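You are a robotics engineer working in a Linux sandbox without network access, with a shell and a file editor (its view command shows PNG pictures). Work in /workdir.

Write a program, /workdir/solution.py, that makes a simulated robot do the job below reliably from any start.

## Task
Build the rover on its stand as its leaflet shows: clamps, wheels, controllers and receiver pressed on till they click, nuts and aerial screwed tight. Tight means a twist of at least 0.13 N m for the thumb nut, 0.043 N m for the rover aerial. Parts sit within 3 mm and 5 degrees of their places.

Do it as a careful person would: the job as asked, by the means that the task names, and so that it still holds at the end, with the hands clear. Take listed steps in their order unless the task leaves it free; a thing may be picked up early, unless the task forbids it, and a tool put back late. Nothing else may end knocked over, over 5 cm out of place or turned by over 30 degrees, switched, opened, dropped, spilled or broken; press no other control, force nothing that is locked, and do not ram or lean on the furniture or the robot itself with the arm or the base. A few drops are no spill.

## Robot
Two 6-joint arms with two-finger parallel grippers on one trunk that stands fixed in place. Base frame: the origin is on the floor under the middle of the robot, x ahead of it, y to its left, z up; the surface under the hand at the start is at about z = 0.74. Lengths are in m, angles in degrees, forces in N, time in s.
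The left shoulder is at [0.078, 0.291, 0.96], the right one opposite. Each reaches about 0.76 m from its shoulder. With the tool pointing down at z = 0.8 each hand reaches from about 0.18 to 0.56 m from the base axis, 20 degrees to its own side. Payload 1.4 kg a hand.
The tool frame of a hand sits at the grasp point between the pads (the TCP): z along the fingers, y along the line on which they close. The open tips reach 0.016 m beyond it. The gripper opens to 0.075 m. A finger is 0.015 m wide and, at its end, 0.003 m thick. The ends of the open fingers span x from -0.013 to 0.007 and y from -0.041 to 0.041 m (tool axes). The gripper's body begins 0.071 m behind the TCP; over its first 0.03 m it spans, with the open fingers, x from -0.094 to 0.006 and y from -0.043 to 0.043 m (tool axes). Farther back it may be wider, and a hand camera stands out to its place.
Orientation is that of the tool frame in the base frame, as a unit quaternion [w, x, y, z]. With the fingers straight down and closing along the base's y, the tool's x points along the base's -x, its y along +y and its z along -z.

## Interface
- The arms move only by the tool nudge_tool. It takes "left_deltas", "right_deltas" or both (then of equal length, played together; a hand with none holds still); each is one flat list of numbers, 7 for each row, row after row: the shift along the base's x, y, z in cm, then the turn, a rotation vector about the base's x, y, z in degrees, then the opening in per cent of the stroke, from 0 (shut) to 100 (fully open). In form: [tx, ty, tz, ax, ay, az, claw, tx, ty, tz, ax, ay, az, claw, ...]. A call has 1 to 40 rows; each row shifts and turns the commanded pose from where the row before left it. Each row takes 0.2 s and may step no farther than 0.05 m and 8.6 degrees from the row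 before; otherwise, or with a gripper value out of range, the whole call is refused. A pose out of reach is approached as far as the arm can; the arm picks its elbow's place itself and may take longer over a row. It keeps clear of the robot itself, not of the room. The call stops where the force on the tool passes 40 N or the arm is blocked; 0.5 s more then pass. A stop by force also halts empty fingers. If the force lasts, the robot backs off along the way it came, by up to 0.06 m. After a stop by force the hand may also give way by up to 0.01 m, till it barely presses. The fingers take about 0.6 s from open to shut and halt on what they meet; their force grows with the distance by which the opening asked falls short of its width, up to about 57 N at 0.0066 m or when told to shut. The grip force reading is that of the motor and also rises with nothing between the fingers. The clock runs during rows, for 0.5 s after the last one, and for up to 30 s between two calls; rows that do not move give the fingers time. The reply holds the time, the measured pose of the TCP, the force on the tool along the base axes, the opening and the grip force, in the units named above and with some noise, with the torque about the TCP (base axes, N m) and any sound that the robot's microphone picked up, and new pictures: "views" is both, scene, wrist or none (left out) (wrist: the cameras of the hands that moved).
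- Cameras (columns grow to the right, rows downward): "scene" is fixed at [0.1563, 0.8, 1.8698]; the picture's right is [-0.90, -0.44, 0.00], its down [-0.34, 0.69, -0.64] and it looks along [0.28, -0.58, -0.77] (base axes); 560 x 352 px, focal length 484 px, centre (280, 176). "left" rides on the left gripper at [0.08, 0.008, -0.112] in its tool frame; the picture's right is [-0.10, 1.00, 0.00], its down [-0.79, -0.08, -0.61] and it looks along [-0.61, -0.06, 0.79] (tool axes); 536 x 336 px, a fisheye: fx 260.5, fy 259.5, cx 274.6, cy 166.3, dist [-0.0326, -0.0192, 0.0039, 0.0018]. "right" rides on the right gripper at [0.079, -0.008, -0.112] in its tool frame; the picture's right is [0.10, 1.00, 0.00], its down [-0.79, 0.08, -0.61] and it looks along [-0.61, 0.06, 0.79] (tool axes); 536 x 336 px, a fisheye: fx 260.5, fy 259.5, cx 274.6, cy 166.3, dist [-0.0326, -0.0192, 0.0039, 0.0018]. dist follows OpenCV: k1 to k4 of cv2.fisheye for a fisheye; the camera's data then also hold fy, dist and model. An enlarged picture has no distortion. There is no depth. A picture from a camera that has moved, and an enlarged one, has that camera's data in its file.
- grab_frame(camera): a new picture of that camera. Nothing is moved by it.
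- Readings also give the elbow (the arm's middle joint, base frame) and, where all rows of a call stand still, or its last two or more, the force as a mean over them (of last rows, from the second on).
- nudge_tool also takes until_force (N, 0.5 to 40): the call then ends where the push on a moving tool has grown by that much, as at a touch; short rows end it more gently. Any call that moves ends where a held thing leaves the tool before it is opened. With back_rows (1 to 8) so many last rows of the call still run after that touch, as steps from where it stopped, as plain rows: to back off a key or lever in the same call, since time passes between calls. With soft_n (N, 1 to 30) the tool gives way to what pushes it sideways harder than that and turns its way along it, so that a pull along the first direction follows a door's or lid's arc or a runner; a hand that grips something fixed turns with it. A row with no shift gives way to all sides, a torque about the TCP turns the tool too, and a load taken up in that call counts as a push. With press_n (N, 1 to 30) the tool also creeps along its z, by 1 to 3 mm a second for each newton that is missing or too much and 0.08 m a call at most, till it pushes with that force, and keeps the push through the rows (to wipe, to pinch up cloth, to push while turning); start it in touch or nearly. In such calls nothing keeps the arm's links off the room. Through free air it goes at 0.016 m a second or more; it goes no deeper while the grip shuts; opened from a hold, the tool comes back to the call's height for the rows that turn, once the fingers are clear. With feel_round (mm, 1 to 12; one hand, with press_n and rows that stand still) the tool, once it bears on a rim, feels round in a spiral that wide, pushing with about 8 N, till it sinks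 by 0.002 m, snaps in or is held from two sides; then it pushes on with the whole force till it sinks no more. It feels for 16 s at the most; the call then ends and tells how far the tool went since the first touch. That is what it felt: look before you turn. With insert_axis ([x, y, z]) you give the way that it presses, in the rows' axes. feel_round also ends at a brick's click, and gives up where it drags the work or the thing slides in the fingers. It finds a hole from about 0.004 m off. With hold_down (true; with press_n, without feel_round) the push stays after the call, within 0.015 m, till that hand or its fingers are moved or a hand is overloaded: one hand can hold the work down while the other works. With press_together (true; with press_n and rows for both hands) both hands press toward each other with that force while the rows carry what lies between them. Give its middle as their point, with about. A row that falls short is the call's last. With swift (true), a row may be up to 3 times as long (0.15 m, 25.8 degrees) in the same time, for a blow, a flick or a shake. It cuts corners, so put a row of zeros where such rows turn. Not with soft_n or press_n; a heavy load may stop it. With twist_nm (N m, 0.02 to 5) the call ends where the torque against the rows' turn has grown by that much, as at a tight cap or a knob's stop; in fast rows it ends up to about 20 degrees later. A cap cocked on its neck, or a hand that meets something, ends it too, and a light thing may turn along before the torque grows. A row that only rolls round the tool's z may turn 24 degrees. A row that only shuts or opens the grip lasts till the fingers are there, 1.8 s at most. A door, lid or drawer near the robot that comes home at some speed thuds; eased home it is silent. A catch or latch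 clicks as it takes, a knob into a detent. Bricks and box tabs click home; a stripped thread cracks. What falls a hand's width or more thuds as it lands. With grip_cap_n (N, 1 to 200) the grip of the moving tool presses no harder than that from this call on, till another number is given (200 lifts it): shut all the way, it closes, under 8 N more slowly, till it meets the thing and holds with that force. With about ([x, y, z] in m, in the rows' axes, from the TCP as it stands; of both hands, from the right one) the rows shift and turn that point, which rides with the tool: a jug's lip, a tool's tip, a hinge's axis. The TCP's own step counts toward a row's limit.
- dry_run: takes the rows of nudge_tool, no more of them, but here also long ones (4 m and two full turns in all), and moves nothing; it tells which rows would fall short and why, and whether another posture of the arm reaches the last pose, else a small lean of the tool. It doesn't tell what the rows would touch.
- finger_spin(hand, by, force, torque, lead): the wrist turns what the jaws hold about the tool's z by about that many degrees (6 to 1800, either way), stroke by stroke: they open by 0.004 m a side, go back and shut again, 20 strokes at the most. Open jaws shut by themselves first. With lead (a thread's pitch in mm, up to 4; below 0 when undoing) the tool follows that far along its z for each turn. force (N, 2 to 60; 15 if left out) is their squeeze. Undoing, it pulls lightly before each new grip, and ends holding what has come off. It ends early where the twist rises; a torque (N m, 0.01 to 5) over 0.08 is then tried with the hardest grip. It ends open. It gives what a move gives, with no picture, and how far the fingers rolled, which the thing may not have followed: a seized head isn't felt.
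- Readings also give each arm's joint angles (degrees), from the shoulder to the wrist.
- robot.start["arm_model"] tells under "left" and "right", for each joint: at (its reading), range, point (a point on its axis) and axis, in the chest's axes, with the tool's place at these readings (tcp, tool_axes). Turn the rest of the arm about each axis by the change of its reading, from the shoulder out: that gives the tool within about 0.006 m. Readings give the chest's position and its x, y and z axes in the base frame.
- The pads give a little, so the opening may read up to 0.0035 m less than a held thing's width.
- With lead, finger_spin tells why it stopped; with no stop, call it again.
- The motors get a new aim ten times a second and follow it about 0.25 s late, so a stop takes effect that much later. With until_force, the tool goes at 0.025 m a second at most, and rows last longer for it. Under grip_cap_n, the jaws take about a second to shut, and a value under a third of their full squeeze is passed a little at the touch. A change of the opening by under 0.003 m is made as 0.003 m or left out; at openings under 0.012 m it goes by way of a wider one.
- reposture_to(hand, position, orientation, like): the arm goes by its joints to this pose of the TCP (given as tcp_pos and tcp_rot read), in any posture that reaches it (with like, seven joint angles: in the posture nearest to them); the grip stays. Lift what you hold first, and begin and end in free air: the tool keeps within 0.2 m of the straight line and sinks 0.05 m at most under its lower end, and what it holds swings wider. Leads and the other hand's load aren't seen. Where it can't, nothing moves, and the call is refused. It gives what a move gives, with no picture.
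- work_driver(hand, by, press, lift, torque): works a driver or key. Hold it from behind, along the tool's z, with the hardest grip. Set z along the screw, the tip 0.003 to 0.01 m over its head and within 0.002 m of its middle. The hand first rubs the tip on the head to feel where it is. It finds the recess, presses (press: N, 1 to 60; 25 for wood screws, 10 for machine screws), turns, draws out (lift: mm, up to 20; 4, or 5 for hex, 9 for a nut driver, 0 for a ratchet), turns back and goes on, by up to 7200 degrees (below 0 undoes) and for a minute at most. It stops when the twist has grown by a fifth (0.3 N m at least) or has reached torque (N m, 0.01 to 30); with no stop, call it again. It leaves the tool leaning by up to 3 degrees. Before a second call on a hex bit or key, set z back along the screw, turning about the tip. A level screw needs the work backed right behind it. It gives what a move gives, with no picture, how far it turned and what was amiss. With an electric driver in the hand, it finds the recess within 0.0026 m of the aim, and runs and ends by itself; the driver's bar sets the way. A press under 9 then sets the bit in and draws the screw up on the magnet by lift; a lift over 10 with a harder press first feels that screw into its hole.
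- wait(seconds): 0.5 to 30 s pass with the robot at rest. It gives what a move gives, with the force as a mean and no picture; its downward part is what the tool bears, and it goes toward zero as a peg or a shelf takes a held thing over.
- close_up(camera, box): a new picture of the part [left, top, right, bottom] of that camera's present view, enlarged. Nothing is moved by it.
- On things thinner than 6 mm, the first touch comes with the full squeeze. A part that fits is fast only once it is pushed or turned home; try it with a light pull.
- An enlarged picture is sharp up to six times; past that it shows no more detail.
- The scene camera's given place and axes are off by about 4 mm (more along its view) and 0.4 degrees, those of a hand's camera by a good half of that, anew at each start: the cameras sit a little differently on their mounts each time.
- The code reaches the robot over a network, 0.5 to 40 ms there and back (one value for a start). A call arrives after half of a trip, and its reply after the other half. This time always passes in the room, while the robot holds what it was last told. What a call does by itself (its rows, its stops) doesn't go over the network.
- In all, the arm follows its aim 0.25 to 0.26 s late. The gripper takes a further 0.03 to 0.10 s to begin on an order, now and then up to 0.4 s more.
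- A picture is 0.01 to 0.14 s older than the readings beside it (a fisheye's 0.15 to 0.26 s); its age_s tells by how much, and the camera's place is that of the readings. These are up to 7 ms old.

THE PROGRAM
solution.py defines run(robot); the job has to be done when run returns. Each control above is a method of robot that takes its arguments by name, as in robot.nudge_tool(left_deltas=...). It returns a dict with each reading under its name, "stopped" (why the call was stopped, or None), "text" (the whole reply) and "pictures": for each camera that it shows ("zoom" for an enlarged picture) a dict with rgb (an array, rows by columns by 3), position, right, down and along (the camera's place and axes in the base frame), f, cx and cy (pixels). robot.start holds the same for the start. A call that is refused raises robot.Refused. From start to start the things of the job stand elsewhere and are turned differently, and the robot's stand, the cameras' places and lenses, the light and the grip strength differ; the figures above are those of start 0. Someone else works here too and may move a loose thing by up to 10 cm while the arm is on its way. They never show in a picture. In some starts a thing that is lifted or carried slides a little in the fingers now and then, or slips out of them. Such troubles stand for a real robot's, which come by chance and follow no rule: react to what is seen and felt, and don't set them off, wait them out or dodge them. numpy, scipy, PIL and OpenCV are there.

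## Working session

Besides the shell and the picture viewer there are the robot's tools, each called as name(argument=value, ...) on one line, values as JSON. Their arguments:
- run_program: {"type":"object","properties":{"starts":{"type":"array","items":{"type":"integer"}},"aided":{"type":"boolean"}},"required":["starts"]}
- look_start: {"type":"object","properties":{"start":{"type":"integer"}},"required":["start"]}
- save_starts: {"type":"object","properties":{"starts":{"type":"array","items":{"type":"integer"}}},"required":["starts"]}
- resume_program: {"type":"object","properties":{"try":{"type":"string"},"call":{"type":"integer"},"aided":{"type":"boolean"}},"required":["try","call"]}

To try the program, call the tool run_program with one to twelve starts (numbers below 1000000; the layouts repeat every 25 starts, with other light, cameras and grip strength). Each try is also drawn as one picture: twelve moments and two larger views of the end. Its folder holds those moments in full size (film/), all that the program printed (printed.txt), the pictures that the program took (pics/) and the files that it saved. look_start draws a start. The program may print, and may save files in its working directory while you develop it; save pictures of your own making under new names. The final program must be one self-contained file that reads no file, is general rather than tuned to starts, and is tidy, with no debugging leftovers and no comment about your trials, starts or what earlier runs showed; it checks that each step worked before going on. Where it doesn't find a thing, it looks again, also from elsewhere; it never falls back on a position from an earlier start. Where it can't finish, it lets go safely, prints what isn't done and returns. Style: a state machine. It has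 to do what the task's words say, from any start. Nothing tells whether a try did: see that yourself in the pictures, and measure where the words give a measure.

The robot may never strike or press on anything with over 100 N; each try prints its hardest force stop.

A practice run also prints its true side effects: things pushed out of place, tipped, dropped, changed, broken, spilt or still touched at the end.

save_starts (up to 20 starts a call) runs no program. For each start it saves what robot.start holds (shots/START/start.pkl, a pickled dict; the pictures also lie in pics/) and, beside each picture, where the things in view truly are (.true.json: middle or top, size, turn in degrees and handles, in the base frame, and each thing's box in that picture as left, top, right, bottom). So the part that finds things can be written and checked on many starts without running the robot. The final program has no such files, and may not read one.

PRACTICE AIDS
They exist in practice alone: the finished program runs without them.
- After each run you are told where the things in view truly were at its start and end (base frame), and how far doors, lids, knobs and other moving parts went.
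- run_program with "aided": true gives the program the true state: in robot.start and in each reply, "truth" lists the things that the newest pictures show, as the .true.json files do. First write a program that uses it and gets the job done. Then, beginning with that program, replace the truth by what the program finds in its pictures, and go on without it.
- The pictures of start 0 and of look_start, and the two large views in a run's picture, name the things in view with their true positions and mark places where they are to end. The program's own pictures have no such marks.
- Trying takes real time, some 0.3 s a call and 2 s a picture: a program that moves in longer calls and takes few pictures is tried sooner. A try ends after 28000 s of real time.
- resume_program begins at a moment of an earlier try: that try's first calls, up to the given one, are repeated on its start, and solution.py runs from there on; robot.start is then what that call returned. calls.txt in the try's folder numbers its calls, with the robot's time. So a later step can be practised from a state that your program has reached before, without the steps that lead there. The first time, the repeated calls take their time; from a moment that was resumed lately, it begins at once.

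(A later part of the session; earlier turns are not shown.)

```bash
cd /workdir; cat src/h_skills.py
```

```text
from g_job import *  #dev


# ---------------------------------------------------------------- handling parts

SQUEEZE = {'aerial': 25, 'nut': 25}
FENCED = ('battery', 'controller', 'receiver')
ALIKE_BOTH_WAYS = ('clamp', 'deck', 'receiver')


def size_of(thing):
    return np.linalg.norm(SURFACES[thing.name], axis=1).max()


class Fitting:
    """The moves that bring a held part into its seat: goal is its pose there, way the side from which it comes."""

    def __init__(self, arm, seat, goal, base):
        self.arm, self.seat, self.thing, self.goal = arm, seat, arm.load, goal
        self.in_base, self.way = inv(base) @ goal, base[:3, :3] @ seat.way
        self.misses, self.offset = 0, np.zeros(3)

    def part(self, height):
        return nudged(self.goal @ shift(z=np.interp(height / MM, *self.seat.sway)), height * self.way + self.offset)

    def tool(self, height):
        return self.part(height) @ inv(self.thing.local)

    def height(self):
        return (self.thing.pose - self.goal)[:3, 3] @ self.way

    def aside(self):
        return (self.thing.pose - self.part(self.height()))[:3, 3]

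    def hover(self, height):
        self.arm.line(self.tool(height), 0.004, 0)
        self.arm.settle(self.tool(height), 0.7 + 1.5 * np.abs(self.way), self.thing.local)

    def push(self, force):
        self.arm.lean_on(self.arm.pose, -force * self.way, self.thing.pose[:3, 3], still=0)

    def advance(self):
        """Moves the part in until it is home or stuck."""
        while self.height() > MM:
            target = max(self.height() - 7 * MM, -2.5 * MM)
            self.arm.follow([self.tool(h) for h in np.linspace(self.height(), target, 5)[1:]], 0)
            say('     advance', self.height() / MM, self.aside() / MM)  #dev
            if self.height() > target + 3.5 * MM:
                self.push(3)
                say('     pushed ', self.height() / MM, self.aside() / MM)  #dev
                if self.height() > target + 3.5 * MM:
                    return

    def peck(self, tries):
        """Sets the part in. Where it meets a rim, it is lifted and set down anew, ever farther round the aim."""
        for _ in range(tries):
            self.hover(min(self.height(), self.seat.rim) + 3.5 * MM)
            self.advance()
            if self.height() < self.seat.inside:
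                return
            self.arm.allow_for(-self.aside())
            self.misses += 1
            self.offset = np.clip(0.25 * (self.misses - 2), 0, 1.3) * MM * rz(137 * self.misses)[:2, 0] @ square_to(self.way)

    def tip_in(self, corner):
        """Dips one corner of a flat-bottomed part into its fence, pushes it into the fence's corner and lays it flat."""
        arm, rim, size = self.arm, self.seat.rim, self.thing.solids[0].corners[:, :2].max(0)
        point, slopes, outward = np.r_[size * corner, 0], np.degrees(2 * MM / size) * corner, np.r_[corner, 0]

        def tool(share, inset, height):
            tilted = pose(rx(-share * slopes[1]) @ ry(share * slopes[0]), point - inset * outward + UP * height)
            return self.goal @ tilted @ pose(None, -point) @ inv(self.thing.local)

        arm.line(nudged(arm.pose, UP * max(rim + 2 * MM - self.height(), 0)), still=0)
        arm.line(tool(1, 1.8 * MM, rim + 2 * MM), 0.005, 0)
        arm.settle(tool(1, 1.8 * MM, rim + 2 * MM), (1, 1, 1.3), self.thing.local @ pose(None, point))
        arm.line(tool(1, 1.8 * MM, rim - 3.5 * MM), 0.002, 0)
        say('     dipped', move(inv(self.goal) @ self.thing.pose, point) / MM - point / MM)  #dev
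        sideways, at = self.goal[:3, :3] @ outward * 1.3, move(self.goal, point)
        arm.lean_on(tool(1, 0, rim - 3 * MM), sideways, at, steps=3, still=0)
        say('     cornered', move(inv(self.goal) @ self.thing.pose, point) / MM - point / MM)  #dev
        arm.send([arm.pushing(tool(k, 0, rim - 3 * MM), sideways - 2.5 * (1 - k) * UP, at) for k in np.linspace(0.85, 0, 6)])
        say('     flat', six_numbers(inv(self.goal) @ self.thing.pose))  #dev
        arm.send([arm.pushing(self.tool(0), 0.5 * sideways - 3.5 * UP, self.goal[:3, 3], twist)
                  for twist in (0.2, 0.2, -0.2, -0.2, 0)])
        say('     twisted', six_numbers(inv(self.goal) @ self.thing.pose))  #dev

    def corners(self):
        """The part's corners, those farthest from the hand first."""
        toward = (self.goal[:3, :3].T @ self.arm.pose[:3, 2])[:2]
        return sorted(np.array([(1, 1), (1, -1), (-1, 1), (-1, -1)]), key=lambda corner: -corner @ toward)

    def start_thread(self):
        """Gives a threaded part its first clockwise turn, so that it stays on its stud."""
        axis, start = pose(None, self.thing.pose[:3, 3]), self.arm.pose
        self.arm.follow([nudged(axis @ pose(rz(-a)) @ inv(axis) @ start, -2.5 * MM * UP) for a in range(5, FIRST_TURN + 1, 5)])


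class Handler(Workbench):
    """Takes parts, lays them down, fits and fastens them."""

    def sight(self, thing, view, guess, covariance, tries=30):
        """A thing's pose as a view shows it near a guess, and how sure that is."""
        others, guess = self.bodies(view, thing), inv(view.pose) @ guess
        fit = locate(view, thing.solids, guess, covariance, others, tries)
        trace(thing.name, view, fit, thing.solids, others, guess, likelihood(view, thing.solids, fit, others))  #dev
        return view.pose @ fit.pose, likelihood(view, thing.solids, fit, others)

    def resting(self, thing):
        """How a loose thing should lie, going by where it was last seen, and how far it may differ from that."""
        M, rest, far = thing.pose, thing.rest, thing.spread
        racks = [t for t in self.things if t.name == 'rack' and t is not thing]
        under = [move(inv(t.pose) @ M, SURFACES[thing.name])[:, :2] / MM - (53, 0) for t in racks]
        if rest is None or any((np.abs(p) < (86, 48)).all(1).any() for p in under):
            return M, doubt([2, 2, far / 2 + 1, far, far, 2.5], level(M))
        M = pose(rz(heading((M @ inv(rest))[:, 0])), (*M[:2, 3], TABLE + rest[2, 3])) @ pose(rest[:3, :3])
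        return M, doubt([0.4, 0.4, far / 2 + 1, far, far, 0.7], level(M))

    def refresh(self, thing, view, least=0.36):
        """Takes a loose thing's pose from a view; tells whether it was found there."""
        guess, covariance = self.resting(thing)
        M, sure = self.sight(thing, view, guess, covariance + view.arm.calibration.doubt(view, guess))
        if thing.name in ALIKE_BOTH_WAYS and thing.spread > 3:
            middle = move(M, thing.solids[0].centre)
            turned = pose(rz(180), middle) @ pose(None, -middle) @ M
            other = self.sight(thing, view, turned, doubt([1, 1, 2, 2, 2, 1.5], level(turned)), 8)
            M, sure = max((M, sure), other, key=lambda seen: seen[1])
        if sure < least:
            return False
        for t in self.things:
            if t.home is thing and t.spread > 4:
                t.put(M @ inv(thing.pose) @ t.pose)
        thing.put(M)
        thing.spread = 2.0
        return True

    def in_sight(self, arm, M, thing):
        return self.openness(arm, M, move(thing.pose, SURFACES[thing.name][::9]), thing)

    def inspect(self, thing, carry=None):
        """Looks at a part and its neighbours, if it can from the side that the hand will come from; tells whether it is there."""
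        stances = []
        if carry:
            M = nudged(carry.take.tool, -0.09 * carry.take.tool[:3, 2])
            M[2, 3] += max(0, TABLE + HEADROOM - move(M, hand_shape(STROKE)[2])[:, 2].min())
            stances = [(carry.arm, M)] if carry.arm.room(M) > 2 and self.in_sight(carry.arm, M, thing) > 0.6 else []
        for arm, M in (stances + self.viewpoints(move(thing.pose, SURFACES[thing.name][::9]), thing))[:2]:
            arm.claw = 100.0
            self.travel(arm, M, 2)
            view = arm.look(thing.pose[:3, 3], 0.11)
            for t in self.things:
                if t.parent is None and t not in (self.chassis, thing) and t.spread > 4 \
                        and view.inside(view.pixel(move(inv(view.pose), t.pose[:3, 3])), 30):
                    self.refresh(t, view, 0.5)
            if self.refresh(thing, view):
                return True
        return False

    def last_look(self, arm, thing):
        """Looks at a part from just before it, unless something hides it; tells whether it is still there."""
        return self.in_sight(arm, arm.pose, thing) < 0.45 or self.refresh(thing, arm.look(thing.pose[:3, 3], size_of(thing) + 0.02))

    def take(self, arm, hold):
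        """Picks a part up; tells whether it was still there."""
        thing, way = hold.thing, way_out(hold.tool)
        tool_in_part, likeness = inv(thing.pose) @ hold.tool, inv(thing.pose) @ hold.part
        arm.claw = 100 * hold.opening / STROKE
        above = nudged(hold.tool, HOVER * way)
        if np.abs(gap(arm.pose, above)[:3]).max() > 25 or np.abs(gap(arm.pose, above)[3:5]).max() > 90:
            self.travel(arm, above, 0)
        else:
            arm.line(nudged(above, UP * 0.01), 0.025, 0)
        arm.line(nudged(hold.tool, 0.7 * HOVER * way), still=2)
        if not self.last_look(arm, thing):
            return False
        self.pinch(arm, hold, thing.pose @ tool_in_part, thing.pose @ likeness, way)
        arm.line(nudged(arm.pose, UP * 0.015), 0.005, 0)
        arm.line(nudged(arm.pose, UP * 0.03), still=2)
        self.feel_load(arm.look(thing.pose[:3, 3], size_of(thing) + 0.01))
        return True

    def pinch(self, arm, hold, tool, part, way):
        """Comes along a way to the pose tool and shuts on the part, which the fingers then set straight."""
        thing = hold.thing
        arm.follow([nudged(tool, k * HOVER * way) for k in (0.55, 0.55, 0.4, 0.25, 0.1, 0)], 0)
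        arm.settle(tool, (1.2, 1.2, 1.3), tries=4)
        arm.open_to(0, 4, grip_cap_n=SQUEEZE.get(thing.name, 200))
        say('   grip', arm.width / MM, 'for', hold.width / MM, gap(tool, arm.pose))  #dev
        if not -3 * MM < arm.width - hold.width < 4 * MM:
            thing.spread = 5.0
            raise Trouble(f'the fingers missed the {thing.name}')
        miss = six_numbers(inv(tool) @ arm.pose) * (0, 1, 0, 1, 0, 1)
        thing.put(arm.pose @ inv(tool @ small_pose(miss)) @ part, arm)
        arm.load = thing

    def feel_load(self, view):
        """Takes from a hand's view how its part sits in the fingers."""
        arm, thing = view.arm, view.arm.load
        at = inv(thing.local) @ pose(None, PAD)
        best = self.sight(thing, view, thing.pose, doubt([0.7, 3, 0.7, 1, 0.5, 1], at), 15)
        if best[1] < 0.45:
            best = max(best, self.sight(thing, view, thing.pose, doubt([2, 10, 2, 4, 1, 4], at), 50), key=lambda b: b[1])
        if best[1] > 0.25:
            thing.put(best[0], arm)

    def let_go(self, arm, opening, parent=None):
        thing, arm.load, start = arm.load, None, arm.pose
        thing.put(thing.pose, parent)
        arm.line(start, still=0)
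        arm.open_to(opening, 2)
        arm.follow([nudged(start, d * MM * way_out(start)) for d in (3, 7, 12, 20, 32, 45)], 2)

    def lay_down(self, arm, hold):
        thing = arm.load
        self.travel(arm, nudged(hold.part @ inv(thing.local), UP * 0.04), 2)
        self.feel_load(arm.look(thing.pose[:3, 3], size_of(thing) + 0.01))
        tool = hold.part @ inv(thing.local)
        arm.line(nudged(tool, UP * 0.014), still=0)
        arm.line(nudged(tool, -UP * 3 * MM), 0.005)
        self.let_go(arm, hold.opening)
        thing.spread = 4.0

    def drag(self, thing):
        """Drags a part that no grip can reach to a nearer or freer place."""
        plan = best_drag(self.arms, thing, self.points(thing), self.later_points(thing))
        if plan is None:
            raise Trouble(f'the {thing.name} is out of reach')
        (arm, path, force), before = plan, thing.pose
        arm.claw = 0.0
        self.travel(arm, nudged(path[0], UP * 0.028), 2)
        if self.last_look(arm, thing):
            path = nudged(path, (thing.pose - before)[:3, 3])
            start, way = path[0], move(path[-1], PAD) - move(path[0], PAD)
            above = nudged(start, UP * (4 if force else 11) * MM)
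            arm.line(above, 0.008, 0)
            arm.settle(above, (1.5, 1.5, 2))
            arm.line(start, 0.003, 0)
            if force:
                arm.lean_on(start, -force * UP, move(start, PAD), still=0)
                arm.send([arm.pushing(M, force * (0.7 * way / np.linalg.norm(way) - UP), move(M, PAD)) for M in path[1:]], 1)
            else:
                arm.follow(path[1:])
            say('   dragged', force, gap(path[-1], arm.pose), way / MM)  #dev
            thing.put(nudged(thing.pose, (move(arm.pose, PAD) - move(start, PAD)) * (1, 1, 0)))
            arm.lean_on(arm.pose, np.zeros(3), move(arm.pose, PAD), still=0)
            arm.line(nudged(arm.pose, UP * 0.03 - 0.005 * way / np.linalg.norm(way)), 0.006)

    # ------------------------------------------------------------ fitting and fastening

    def sight_base(self, seat, view):
        """The pose of the thing that a seat is on, as a view shows it."""
        base, chassis = self.base_of(seat), self.sight_chassis(view)
        if chassis is None:
            return base.pose
        if base is self.chassis:
            return chassis
        M, sure = self.sight(base, view, chassis @ base.local, doubt([0.15, 0.15, 0.3, 0.4, 0.4, 0.3]), 3)
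        return M if sure > 0.35 else chassis @ base.local

    def aim(self, fitting, radius):
        """Looks at the held part and its seat together."""
        arm = fitting.arm
        view = arm.look(fitting.goal[:3, 3] + fitting.seat.rim * fitting.way, radius)
        self.feel_load(view)
        fitting.goal = self.sight_base(fitting.seat, view) @ fitting.in_base
        tool = fitting.goal @ inv(fitting.thing.local)
        say('   aim', fitting.height() / MM, fitting.aside() / MM, 'room', arm.room(tool), clearance(tool, arm.width + MM, self.points()) / MM)  #dev
        if fitting.height() > fitting.seat.inside and (arm.room(tool) < -2 or clearance(tool, arm.width + MM, self.points()) < -2 * MM):
            raise Trouble(f'the {fitting.thing.name} sits badly in the fingers')

    def insert(self, fitting):
        """Brings the held part before its seat and sets it in."""
        arm, seat, radius = fitting.arm, fitting.seat, 0.025 + size_of(fitting.thing)
        self.travel(arm, nudged(fitting.tool(seat.rim + 0.012), 0.02 * UP), 2)
        self.aim(fitting, 0.11)
        arm.line(fitting.tool(seat.rim + 0.006), 0.008, 2)
        self.aim(fitting, radius)
        for attempt in range(6):
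            if seat.name in FENCED and attempt % 3 < 2:
                fitting.tip_in(fitting.corners()[attempt % 3])
            else:
                fitting.peck(3)
            fitting.push(1)
            arm.send([], 1)
            self.aim(fitting, radius)
            if arm.clicked or fitting.height() < seat.inside:
                return
        raise Trouble(f'the {seat.name} does not go into its seat')

    def misfit(self, seat, arm):
        """Looks at a part in its seat. Returns how proud it stands (mm), how far aside (mm) and how far it leans."""
        thing, base = seat.thing, self.base_of(seat)
        view = arm.look(thing.pose[:3, 3], 0.03 + size_of(thing))
        seen = self.sight_base(seat, view) @ inv(base.pose)
        guesses = [(seen @ thing.pose, [3, 3, 2, 1.5, 1.5, 2.5], 20), (seen @ thing.pose, [8, 8, 8, 5, 5, 5], 60)]
        for guess, sigmas, tries in guesses:
            M, sure = self.sight(thing, view, guess, doubt(sigmas, level(guess)), tries)
            if sure > 0.38:
                thing.put(inv(seen) @ M, self.chassis)
                M = inv(base.pose) @ thing.pose
                off = (M - seat.home)[:3, 3] / MM
                say('   MISFIT', seat.name, off, np.degrees(np.arccos(min(M[:3, 2] @ seat.home[:3, 2], 1))))  #dev
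                return off @ seat.way, np.linalg.norm(np.cross(off, seat.way)), np.degrees(np.arccos(min(M[:3, 2] @ seat.home[:3, 2], 1)))
        return None

    def poke(self, seat, forces):
        """Presses a part home with the shut fingers; returns the arm that did it."""
        thing, base = seat.thing, self.base_of(seat).pose
        way, home = base[:3, :3] @ seat.way, base @ seat.home
        point = home[:3, 3] + way * (move(pose(home[:3, :3]), SURFACES[thing.name]) @ way).max()
        proud = max((thing.pose - home)[:3, 3] @ way, 0)
        arm, tool = next(pokes(self.arms, point, -way, self.points(thing), min(max(forces), 26)), (None, None))
        if arm is None:
            raise Trouble(f'there is no room to press on the {thing.name}')
        arm.claw, arm.clicked = 0.0, False
        self.travel(arm, nudged(tool, way * (proud + 0.015) + UP * 0.02), 2)
        seen = self.sight_base(seat, arm.look(point, 0.1)) @ inv(base)
        tool, point = seen @ tool, move(seen, point)
        arm.line(nudged(tool, way * (proud + 0.004)), 0.006, 0)
        arm.settle(nudged(tool, way * (proud + 0.004)), (1.5, 1.5, 1.5))
        arm.line(tool, 0.003, 0)
        arm.press(tool, -way, point, forces)
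        arm.line(nudged(tool, way * 0.015), 0.004, 0)
        arm.claw = 70.0
        arm.line(nudged(tool, way * 0.02 + UP * 0.025), still=2)
        thing.put(home, self.chassis)
        return arm

    def stroke(self, arm, path, width, grip, **options):
        """Grips a threaded part, turns it along a path of tool poses and goes back with open fingers.
        Returns the share of the path that the part was held through, and why the turn was stopped, if it was."""
        arm.settle(path[0], (1.5, 1.5, 1.8), tries=2)
        arm.open_to(0, 1, grip_cap_n=grip)
        held, at = abs(arm.width - width) < 3 * MM, gap(path[0], arm.pose)
        stopped = arm.send(arm.led([nudged(M, -UP * (2 + grip / 15) * MM) for M in path[1:]]), **options) if held else None
        k = int(np.argmin([abs(gap(arm.pose, M)[2]) for M in path]))
        say('   stroke grip', grip, 'w', arm.width / MM, arm.reply[arm.hand + '_finger_force'], 'at', at[3:], 'end', k, len(path), gap(path[k], arm.pose), 'T', arm.torque, stopped)  #dev
        arm.open_to(width + 0.008, 1)
        arm.follow(path[k::-1], 0)
        return k / (len(path) - 1), stopped

    def screw(self, seat):
        """Runs a threaded part down with a light grip, and tightens it with one that slips before the thread strips."""
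        thread, base, width = THREADS[seat.name], self.base_of(seat).pose, GRIPS[seat.name][0].width
        arm, tools = best_arc(self.arms, Station(seat.name, base @ seat.home, self.points(seat.thing), UP))
        if len(tools) < 3:
            raise Trouble(f'there is no room to turn the {seat.name}')
        height = np.clip((seat.thing.pose - base @ seat.home)[2, 3], 0, thread.length * MM)
        arm.claw = 100 * (width + 0.008) / STROKE
        self.travel(arm, nudged(tools[0], UP * height + 0.035 * way_out(tools[0])), 2)
        tools = self.sight_base(seat, arm.look(seat.thing.pose[:3, 3], 0.1)) @ inv(base) @ tools
        path = [tools[0]] + [M for A, B in zip(tools, tools[1:]) for M in steps_between(A, B, 1, 8)]
        arm.line(nudged(path[0], UP * height), 0.008, 0)
        say('   ARC', arm.hand, len(tools), np.degrees(np.arccos(-tools[0][2, 2])), height / MM)  #dev
        sweep, left, resisted = 15 * (len(tools) - 1), height / MM / thread.pitch * 360, 0
        while left > -900 and resisted < 2:
            here = [nudged(M, UP * max(left, 0) / 360 * thread.pitch * MM) for M in path]
            if left > 400:
                share, stopped = self.stroke(arm, here, width, 10)
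            else:
                share, stopped = self.stroke(arm, here, width, thread.grip, twist_nm=1.15 * thread.tight)
                resisted = resisted + 1 if stopped and 'left the tool' not in stopped else 0
            left -= max(share * sweep, 15)
            say('     left', left); self.spy(seat, arm)  #dev
        arm.follow([nudged(arm.pose, d * MM * way_out(arm.pose)) for d in (5, 12, 20, 32, 45)], 2)
        seat.thing.put(base @ seat.home, self.chassis)
        return arm, resisted == 2

    def spy(self, seat, arm):  #dev
        pass  #dev
```

```bash
cd /workdir; cat src/e_world.py; cat dev/plan.py dev/harness.py dev/ed.py
```

```text
from d_arms import *  #dev


# ---------------------------------------------------------------- finding things on the table

def kind(count, signs, rests=((np.eye(3), 0),), period=360):
    """How many there are, their signs (a paint, its middle in mm, its area in mm2), the ways they lie, their symmetry."""
    return SimpleNamespace(count=count, signs=signs, rests=[shift(z=z) @ pose(R) for R, z in rests], period=period)


KINDS = {
    'chassis': kind(1, [('orange', (-90, 0, 4), 100, 1500), ('dark', (0, 0, 5), 9000, 40000)], [(None, STAND / MM)]),
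    'rack': kind(2, [('wood', (62, 0, 5), 5000, 26000)]),
    'holder': kind(1, [('wood', (0, 0, 5), 500, 3500)], period=90),
    'deck': kind(1, [('blue', (0, 0, 4), 3500, 16000)]),
    'battery': kind(1, [('blue', (0, 0, 12), 900, 5500)], period=180),
    'clamp': kind(2, [('orange', (0, 0, 3), 250, 2400)], [(rx(90), 7.85)]),
    'motor': kind(4, [('red', (0, 0, -14.6), 50, 600)], [(ry(90), 9.9)]),
    'nut': kind(2, [('red', (0, 0, 7), 120, 900)], period=10),
    'controller': kind(2, [('red', (0, 0, 5), 50, 1500), ('any', (0, 0, 8), 200, 2400)], period=180),
    'receiver': kind(1, [('dark', (0, 0, 7), 200, 2000), ('any', (0, 0, 7), 300, 2400)]),
    'wheel': kind(4, [('yellow', (0, 0, 0), 200, 2500)], [(rx(-90), 27.3)], 180),
    'aerial': kind(1, [('black', (0, 0, 30), 300, 2500)], [(None, 0), (ry(90), 6)]),
}
WORK_AREA = np.array([[0.26, -0.78], [0.84, 0.56]])


def surface(solids, spacing=2.5 * MM):
    """Points along all edges of the solids, and more sparsely over their ends."""
    points = []
    for s in solids:
        ends = list(s.corners[s.edges[:, :2]])
        for ring in np.split(s.corners, 2):
            lines = [(ring[0], ring[1], ring[3], ring[2])] if len(ring) == 4 else []
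            for a, b, c, d in lines:
                n = int(np.linalg.norm(b - a) / (3 * spacing)) + 2
                ends += list(zip(np.linspace(a, b, n)[1:-1], np.linspace(c, d, n)[1:-1]))
        points += [np.linspace(a, b, int(np.linalg.norm(b - a) / spacing) + 2) for a, b in ends]
    points = np.vstack(points)
    return points[np.unique(np.round(points / (0.5 * spacing)), axis=0, return_index=True)[1]]


SURFACES = {name: surface(solids) for name, solids in MODELS.items()}


class Thing:
    """A thing that lies loose (on the table, in one of its rests), or rides on a parent: the chassis or an arm."""

    def __init__(self, name, M, merit=0.0, rest=None):
        self.name, self.local, self.parent, self.merit, self.rest = name, M, None, merit, rest
        self.home, self.spread = None, 8.0

    @property
    def pose(self):
        return self.local if self.parent is None else self.parent.pose @ self.local

    @property
    def solids(self):
        return MODELS[self.name]

    def put(self, M, parent=None):
        self.parent, self.local = parent, M if parent is None else inv(parent.pose) @ M


def with_contents(name):
    return MODELS[name] + [s.moved(M) for inner, M in CONTENTS.get(name, []) for s in MODELS[inner]]


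def stretch(point):
    """How far a point lies from the nearer shoulder, as seen from above."""
    return min(np.linalg.norm(point[:2] - shoulder(hand)[:2]) for hand in SIDE)


def within_reach(point):
    return stretch(point) < 0.8 and (point[:2] > WORK_AREA[0]).all() and (point[:2] < WORK_AREA[1]).all()


def blobs(view, paint, height, areas, others):
    """The places on the table of the patches of a paint that have the right size and belong to nothing known."""
    mask = (view.busy() if paint == 'any' else view.paints()[PAINTS.index(paint)] > 0.5).astype(np.uint8)
    for solids, M in others:
        for s in solids:
            corners = move(M, s.corners)
            if corners[:, 2].min() > 0.01 and s.paint != 'wood':
                cv2.fillConvexPoly(mask, cv2.convexHull(np.round(view.pixel(corners)).astype(np.int32)), 0)
    scale = view.f * MM / np.linalg.norm(view.ground(view.size / 2, height) - view.pose[:3, 3])
    brush = np.ones((int(2 * scale) * 2 + 1,) * 2, np.uint8)
    mask = cv2.morphologyEx(mask, cv2.MORPH_CLOSE, brush)
    if paint in ('any', 'black', 'dark'):
        mask = cv2.morphologyEx(mask, cv2.MORPH_OPEN, brush)
    _, _, stats, middles = cv2.connectedComponentsWithStats(mask)
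    for pixels, uv in zip(stats[1:, 4], middles[1:]):
        point, right, below = view.ground(uv + [(0, 0), (1, 0), (0, 1)], height)
        area = pixels * abs(np.cross(right - point, below - point)[2]) / MM ** 2
        if areas[0] < area < areas[1] and within_reach(point):
            yield point


def likelihood(view, solids, fit, others):
    """How surely a fit shows the thing (0 to 1), going by its edges, its paints and how much of it is in sight."""
    shown = len(patches(view, solids, fit.pose, others)[1]) / max(len(patches(view, solids, fit.pose)[1]), 1)
    paint = max(paint_match(view, solids, fit.pose, others), 0.6 * fit.found ** 2)
    return fit.found * paint * min(1.0, 0.3 + 1.4 * shown)


def recognise(view, name, rest, spot, point, others):
    """The best pose of a kind of thing that lies with its spot at point, and the merit of the fit."""
    sort, solids, back = KINDS[name], with_contents(name), inv(view.pose)
    size = np.linalg.norm(SURFACES[name] - spot, axis=1).max()
    scale = view.f / move(back, point)[2]
    reach = (0.009 + 0.2 * size) * scale
    view = view.crop(view.pixel(move(back, point)), reach + (size + 0.03) * scale)
    cell, finds = int(np.clip(round(size * scale / 20), 1, 4)), []
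    for yaw in np.arange(0, sort.period, 10 if size > 0.05 else 15):
        M = pose(rz(yaw)) @ rest
        M[:3, 3] = point - M[:3, :3] @ spot
        edges, faces = outline(view, solids, back @ M, others, 100), patches(view, solids, back @ M, others, 70)
        if len(edges[0]) >= 12:
            step, score = slide(view, back @ M, edges, faces, cell, reach)
            M[:3, 3] += view.ground(view.pixel(move(back, point)) + step, point[2]) - point
            finds.append((score, M))
    best = (np.eye(4), 0.0)
    for _, M in sorted(finds, key=lambda f: -f[0])[:3]:
        fit = snap(view, solids, back @ M, back @ M, doubt([0.5, 0.5, 8, 6, 6, 0.5], level(M)), others,
                   (3 * cell + 2, 2 * cell + 2, cell + 2, 3, 3, 2, 2))
        best = max(best, (view.pose @ fit.pose, likelihood(view, solids, fit, others)), key=lambda b: b[1])
    return best


def overlap(one, two):
    """Whether two things would stand in each other."""
    if 'rack' in (one.name, two.name):
        return False
    small, large = sorted((one, two), key=lambda t: np.ptp(SURFACES[t.name], axis=0).prod())
    points, shape = move(inv(large.pose) @ small.pose, SURFACES[small.name]), SURFACES[large.name]
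    return np.mean(((points > shape.min(0) - MM) & (points < shape.max(0) + MM)).all(1)) > 0.12


def detect(view, names, known, others):
    """The things of these kinds that a view shows beside the known ones, best first; others may hide them."""
    finds, things = [], []
    for name in names:
        for (paint, spot, *areas), rest in itertools.product(KINDS[name].signs, KINDS[name].rests):
            spot = np.array(spot) * MM
            finds += [Thing(name, *recognise(view, name, rest, spot, point, others), rest)
                      for point in blobs(view, paint, TABLE + move(rest, spot)[2], areas, others)]
    for thing in sorted(finds, key=lambda t: -t.merit):
        wanted = sum(t.name == thing.name for t in known + things) < KINDS[thing.name].count
        if wanted and thing.merit > 0.28 and not any(overlap(thing, t) for t in known + things):
            things.append(thing)
    return things


def overview(robot):
    """The work area as the scene camera sees it, pieced together from enlarged pictures."""
    whole = view_of(robot.start['pictures']['scene'])
    corners = np.array([(x, y, TABLE) for x in WORK_AREA[:, 0] for y in WORK_AREA[:, 1]])
    corners = move(inv(whole.pose), corners)
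    uv = whole.pixel(corners)
    low, high = np.maximum(uv.min(0), 0).astype(int), np.minimum(uv.max(0), whole.size).astype(int)
    zoom = corners[:, 2].mean() / whole.f / (0.9 * MM)
    tile, area = (whole.size / zoom).astype(int), cv2.convexHull(uv.astype(np.float32))
    centre = (whole.centre - low) * zoom
    size = tuple(int(v) for v in (high - low) * zoom)
    rgb = np.zeros(size[::-1] + (3,), np.uint8)
    starts = [np.linspace(a, b - t, int((b - a - t) / (t - 4)) + 2).astype(int) for a, b, t in zip(low, high, tile)]
    for corner in itertools.product(*starts):
        frame = (corner + tile * np.array([(0, 0), (1, 0), (1, 1), (0, 1)])).astype(np.float32)
        if cv2.intersectConvexConvex(area, frame)[0] > 0.05 * np.prod(tile):
            picture = robot.close_up(camera='scene', box=[int(v) for v in (*frame[0], *frame[2])])['pictures']['zoom']
            k = whole.f * zoom / picture['f']
            warp = np.array([[k, 0, centre[0] - k * picture['cx']], [0, k, centre[1] - k * picture['cy']]])
            cv2.warpAffine(np.ascontiguousarray(picture['rgb']), warp, size, rgb, borderMode=cv2.BORDER_TRANSPARENT)
    return View(rgb, whole.f * zoom, centre, whole.pose)
from harness import *
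from i_machine import *
import g_job
builtins.say=lambda *a:None
class Fake:
    def __init__(s,n): s.start=pickle.load(open(f'/workdir/shots/{n}/start.pkl','rb'))
def world(n):
    f=f'/tmp/world{n}.pkl'
    if os.path.exists(f): return pickle.load(open(f,'rb'))
    w=Builder(Fake(n)); w.park=lambda a:None
    rgb,ff,c,P=pickle.load(open(sorted(glob.glob(f'/workdir/runs/*_start{n}/overview.pkl'))[-1],'rb'))
    g_job.overview=lambda r:View(rgb,ff,c,P); builtins.keep=lambda *a:None
    t0=time.time(); w.look_from_above(); print('survey',time.time()-t0,w.missing()); del w.park; w.robot=None
    for a in w.arms: a.robot=None
    pickle.dump(w,open(f,'wb')); return w
def desc(T): return f"lean{np.degrees(np.arccos(-T[2,2])):3.0f} az{heading(T[:,2]):4.0f}"
def frc(a,T,push,pt):
    F=[(f,a.straightest(T,push,pt,f)) for f in PRESSES]; F=[(f,np.linalg.norm(np.cross(v,push))/f) for f,v in F if v is not None]
    return f'{max(f for f,s in F if s<0.01)}/{F[-1][0]}N@{F[-1][1]:.2f}'
def bd(w,t):
    d=best_drag(w.arms,t,w.points(t),w.later_points(t)); print('   force',d and d[2]); return d and (d[0],d[1][0],d[1][-1])
def tidy(w):
    tried=[]
    while 1:
        t0=time.time()
        parts=[t for t in w.things if t.name in GRIPS and t.rest is not None and t.name!='wheel']
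        t=next((t for t in sorted(parts,key=lambda t:stretch(t.pose[:3,3])) if tried.count(t.name)<4 and w.awkward(t)),None)
        if t is None: print(f'tidy done {time.time()-t0:.1f}s'); return
        tried.append(t.name); d=bd(w,t)
        print(f' TIDY {t.name} {np.round(t.pose[:2,3]*1000)} {time.time()-t0:.1f}s',d and f'{d[0].hand[0]} {desc(d[1])} {desc(d[2])} {np.round((d[2]-d[1])[:2,3]*1000)}',flush=True)
        if d: t.put(nudged(t.pose,(d[2]-d[1])[:3,3]))
        else: tried+=[t.name]*4
if __name__=='__main__':
  for n in sys.argv[1:]:
    w=world(int(n)); print('start',n,w.chassis.pose[:2,3]*1000)
    w.seats=leaflet(); tidy(w)
    for p in w.seats[:int(os.environ.get('UPTO',99))]:
        t0=time.time(); line=''; ts=w.loose(p.name)
        if not ts: print(p.name,'missing'); continue
        for k in range(4):
            c=w.route(ts,p)
            if c is None:
                t=ts[0]; d=bd(w,t); line+=f' DRAG{t.pose[:2,3]*1000}'
                if d is None: line+=' NONE'; break
                t.put(nudged(t.pose,(d[2]-d[1])[:3,3])); line+=f' {d[0].hand[0]} {desc(d[1])} {(d[2]-d[1])[:2,3]*1000}'; continue
            t=c.take.thing; ts=[t]
            line+=f" | {c.arm.hand[0]} w{c.take.width*1000:.0f} {desc(c.take.tool)} > {desc(c.leave.tool)} {'stage' if c.staged else 'fit'} {c.cost:.1f}"
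            t.put(c.leave.part); t.home=None; t.rest=KINDS[t.name].rests[0]
            if not c.staged: break
        t.put(w.base_of(p).pose@p.home,w.chassis)
        p.done=True
        if p.name=='deck': w.frame.append(t)
        if p.finish in('poke','click'):
            way=w.chassis.pose[:3,:3]@p.way; pt=t.pose[:3,3]+way*(move(pose(t.pose[:3,:3]),SURFACES[t.name])@way).max()
            k=next(pokes(w.arms,pt,-way,w.points(t),26),None); line+=' poke '+(f'{k[0].hand[0]} {desc(k[1])} {frc(*k,-way,pt)}' if k else 'NONE')
            if c and p.finish=='click': line+=' hand '+frc(c.arm,c.leave.tool,-way,t.pose[:3,3])
        if p.finish=='screw':
            a,T=best_arc(w.arms,Station(p.name,t.pose,w.points(t),UP)); line+=f' arc {a and a.hand[0]} {15*len(T)-15} {len(T) and desc(T[0])}'
        print(f'{p.name:10s}{time.time()-t0:4.1f}s',line,flush=True)
"""Development only: traces, checkpoints."""
import re,sys,os,pickle,time,builtins,json
sys.path.insert(0,'/workdir/src'); sys.path.insert(0,'/workdir/dev')
from dv import *
class Link:
    def __init__(s,robot,calls=0): s.robot=robot; s.calls=calls; s.start=robot.start; s.Refused=robot.Refused; s.t=robot.start['t']; s.log=[]
    def __getattr__(s,name):
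        if name.startswith('__'): raise AttributeError(name)
        def call(**k):
            r=getattr(s.robot,name)(**k); s.calls+=1; s.t=r.get('t',s.t)
            if r.get('stopped'): say('   !',name,'stopped:',r.get('stopped'))
            for line in str(r.get('text','')).split('\n'):
                bare=re.sub(r'[-\d.]+','#',line)[:200]
                if not re.match('t:|left|right|chest|truth|stopped|stops so|# times',bare): say('   TEXT',line[:300])
            if r.get('truth'): H.truth=r['truth']
            return r
        return call
    def __reduce__(s): return (int,(s.calls,))
H=SimpleNamespace(truth=[],lines=set(),link=None,n=0,pictures=True)
def say(*a):
    with open('log.txt','a') as f: print(f'[{H.link.calls} {H.link.t:.0f}s]' if H.link else '',*[np.round(x,2) if isinstance(x,(float,np.ndarray,np.floating)) else x for x in a],file=f)
def trace(tag,view,fit,solids,others,guess,sure=0.0):
    H.n+=1; name=f'{H.link.calls:04d}_{tag}' if H.link else f'x{H.n}_{tag}'
    while os.path.exists(f'tr/{name}.jpg'): name=name[:4]+'x'+name[4:]
    d=gap_(view.pose@guess,view.pose@fit.pose)
    say('  see',tag,'found',fit.found,'sure',sure,'surprise',round(fit.surprise,1),'moved',d)
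    if H.pictures:
        os.makedirs('tr',exist_ok=True)
        Image.fromarray(draw(view,[(solids,fit.pose)],others,scale=1,text=f'{name} {fit.found:.2f}')).save(f'tr/{name}.jpg',quality=88)
        pickle.dump(dict(rgb=view.rgb,f=view.f,centre=view.centre,pose=view.pose,fit=fit.pose,guess=guess,tool=getattr(view,'tool',None),width=getattr(view,'width',None)),open(f'tr/{name}.pkl','wb'))
def gap_(A,B): return np.r_[turn_vector(B[:3,:3]@A[:3,:3].T),(B[:3,3]-A[:3,3])/MM]
def keep(name,x): pickle.dump(x,open(name+'.pkl','wb'))
def checkpoint(job,label):
    os.makedirs('ck',exist_ok=True); pickle.dump(job,open(f'ck/{H.link.calls:04d}_{label}.pkl','wb'))
builtins.say,builtins.trace,builtins.keep,builtins.checkpoint=say,trace,keep,checkpoint
def start_no(): return int(os.getcwd().split('_start')[1].split('_')[0].split('/')[0])
def truth(*names):
    for t in H.truth:
        if any(n in str(t.get('name')) for n in names): say('   TRUTH',{k:v for k,v in t.items() if k not in('size','box','handles','boxes')})
def begin(robot,cls):
    """A fresh job, or the one saved at the moment that this run resumes from."""
    if robot.start['t']>0:
        best=None
        for f in sorted(glob.glob('/workdir/runs/*/ck/*.pkl'),key=os.path.getmtime):
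            if f.split('/')[3].split('_start')[1].split('_')[0]==os.getcwd().split('_start')[1].split('_')[0] and f.split('/')[3][:3]+'/'+f.split('/')[-1][:4] in open('/workdir/dev/resume.txt').read().split(): best=f
        job=pickle.load(open(best,'rb')); H.link=Link(robot,job.robot); job.robot=H.link
        for a in job.arms: a.robot=H.link
        say('resumed',best)
        return job
    H.link=Link(robot); return cls(H.link)
def edit(p,*pairs):
    p='/workdir/src/'+p; s=open(p).read()
    for a,b in pairs:
        if isinstance(a,tuple):
            i=s.index(a[0]); j=s.index(a[1],i) if a[1] else len(s); s=s[:i]+b+s[j:]
        else:
            assert s.count(a)==1,(s.count(a),a); s=s.replace(a,b)
    open(p,'w').write(s)
```

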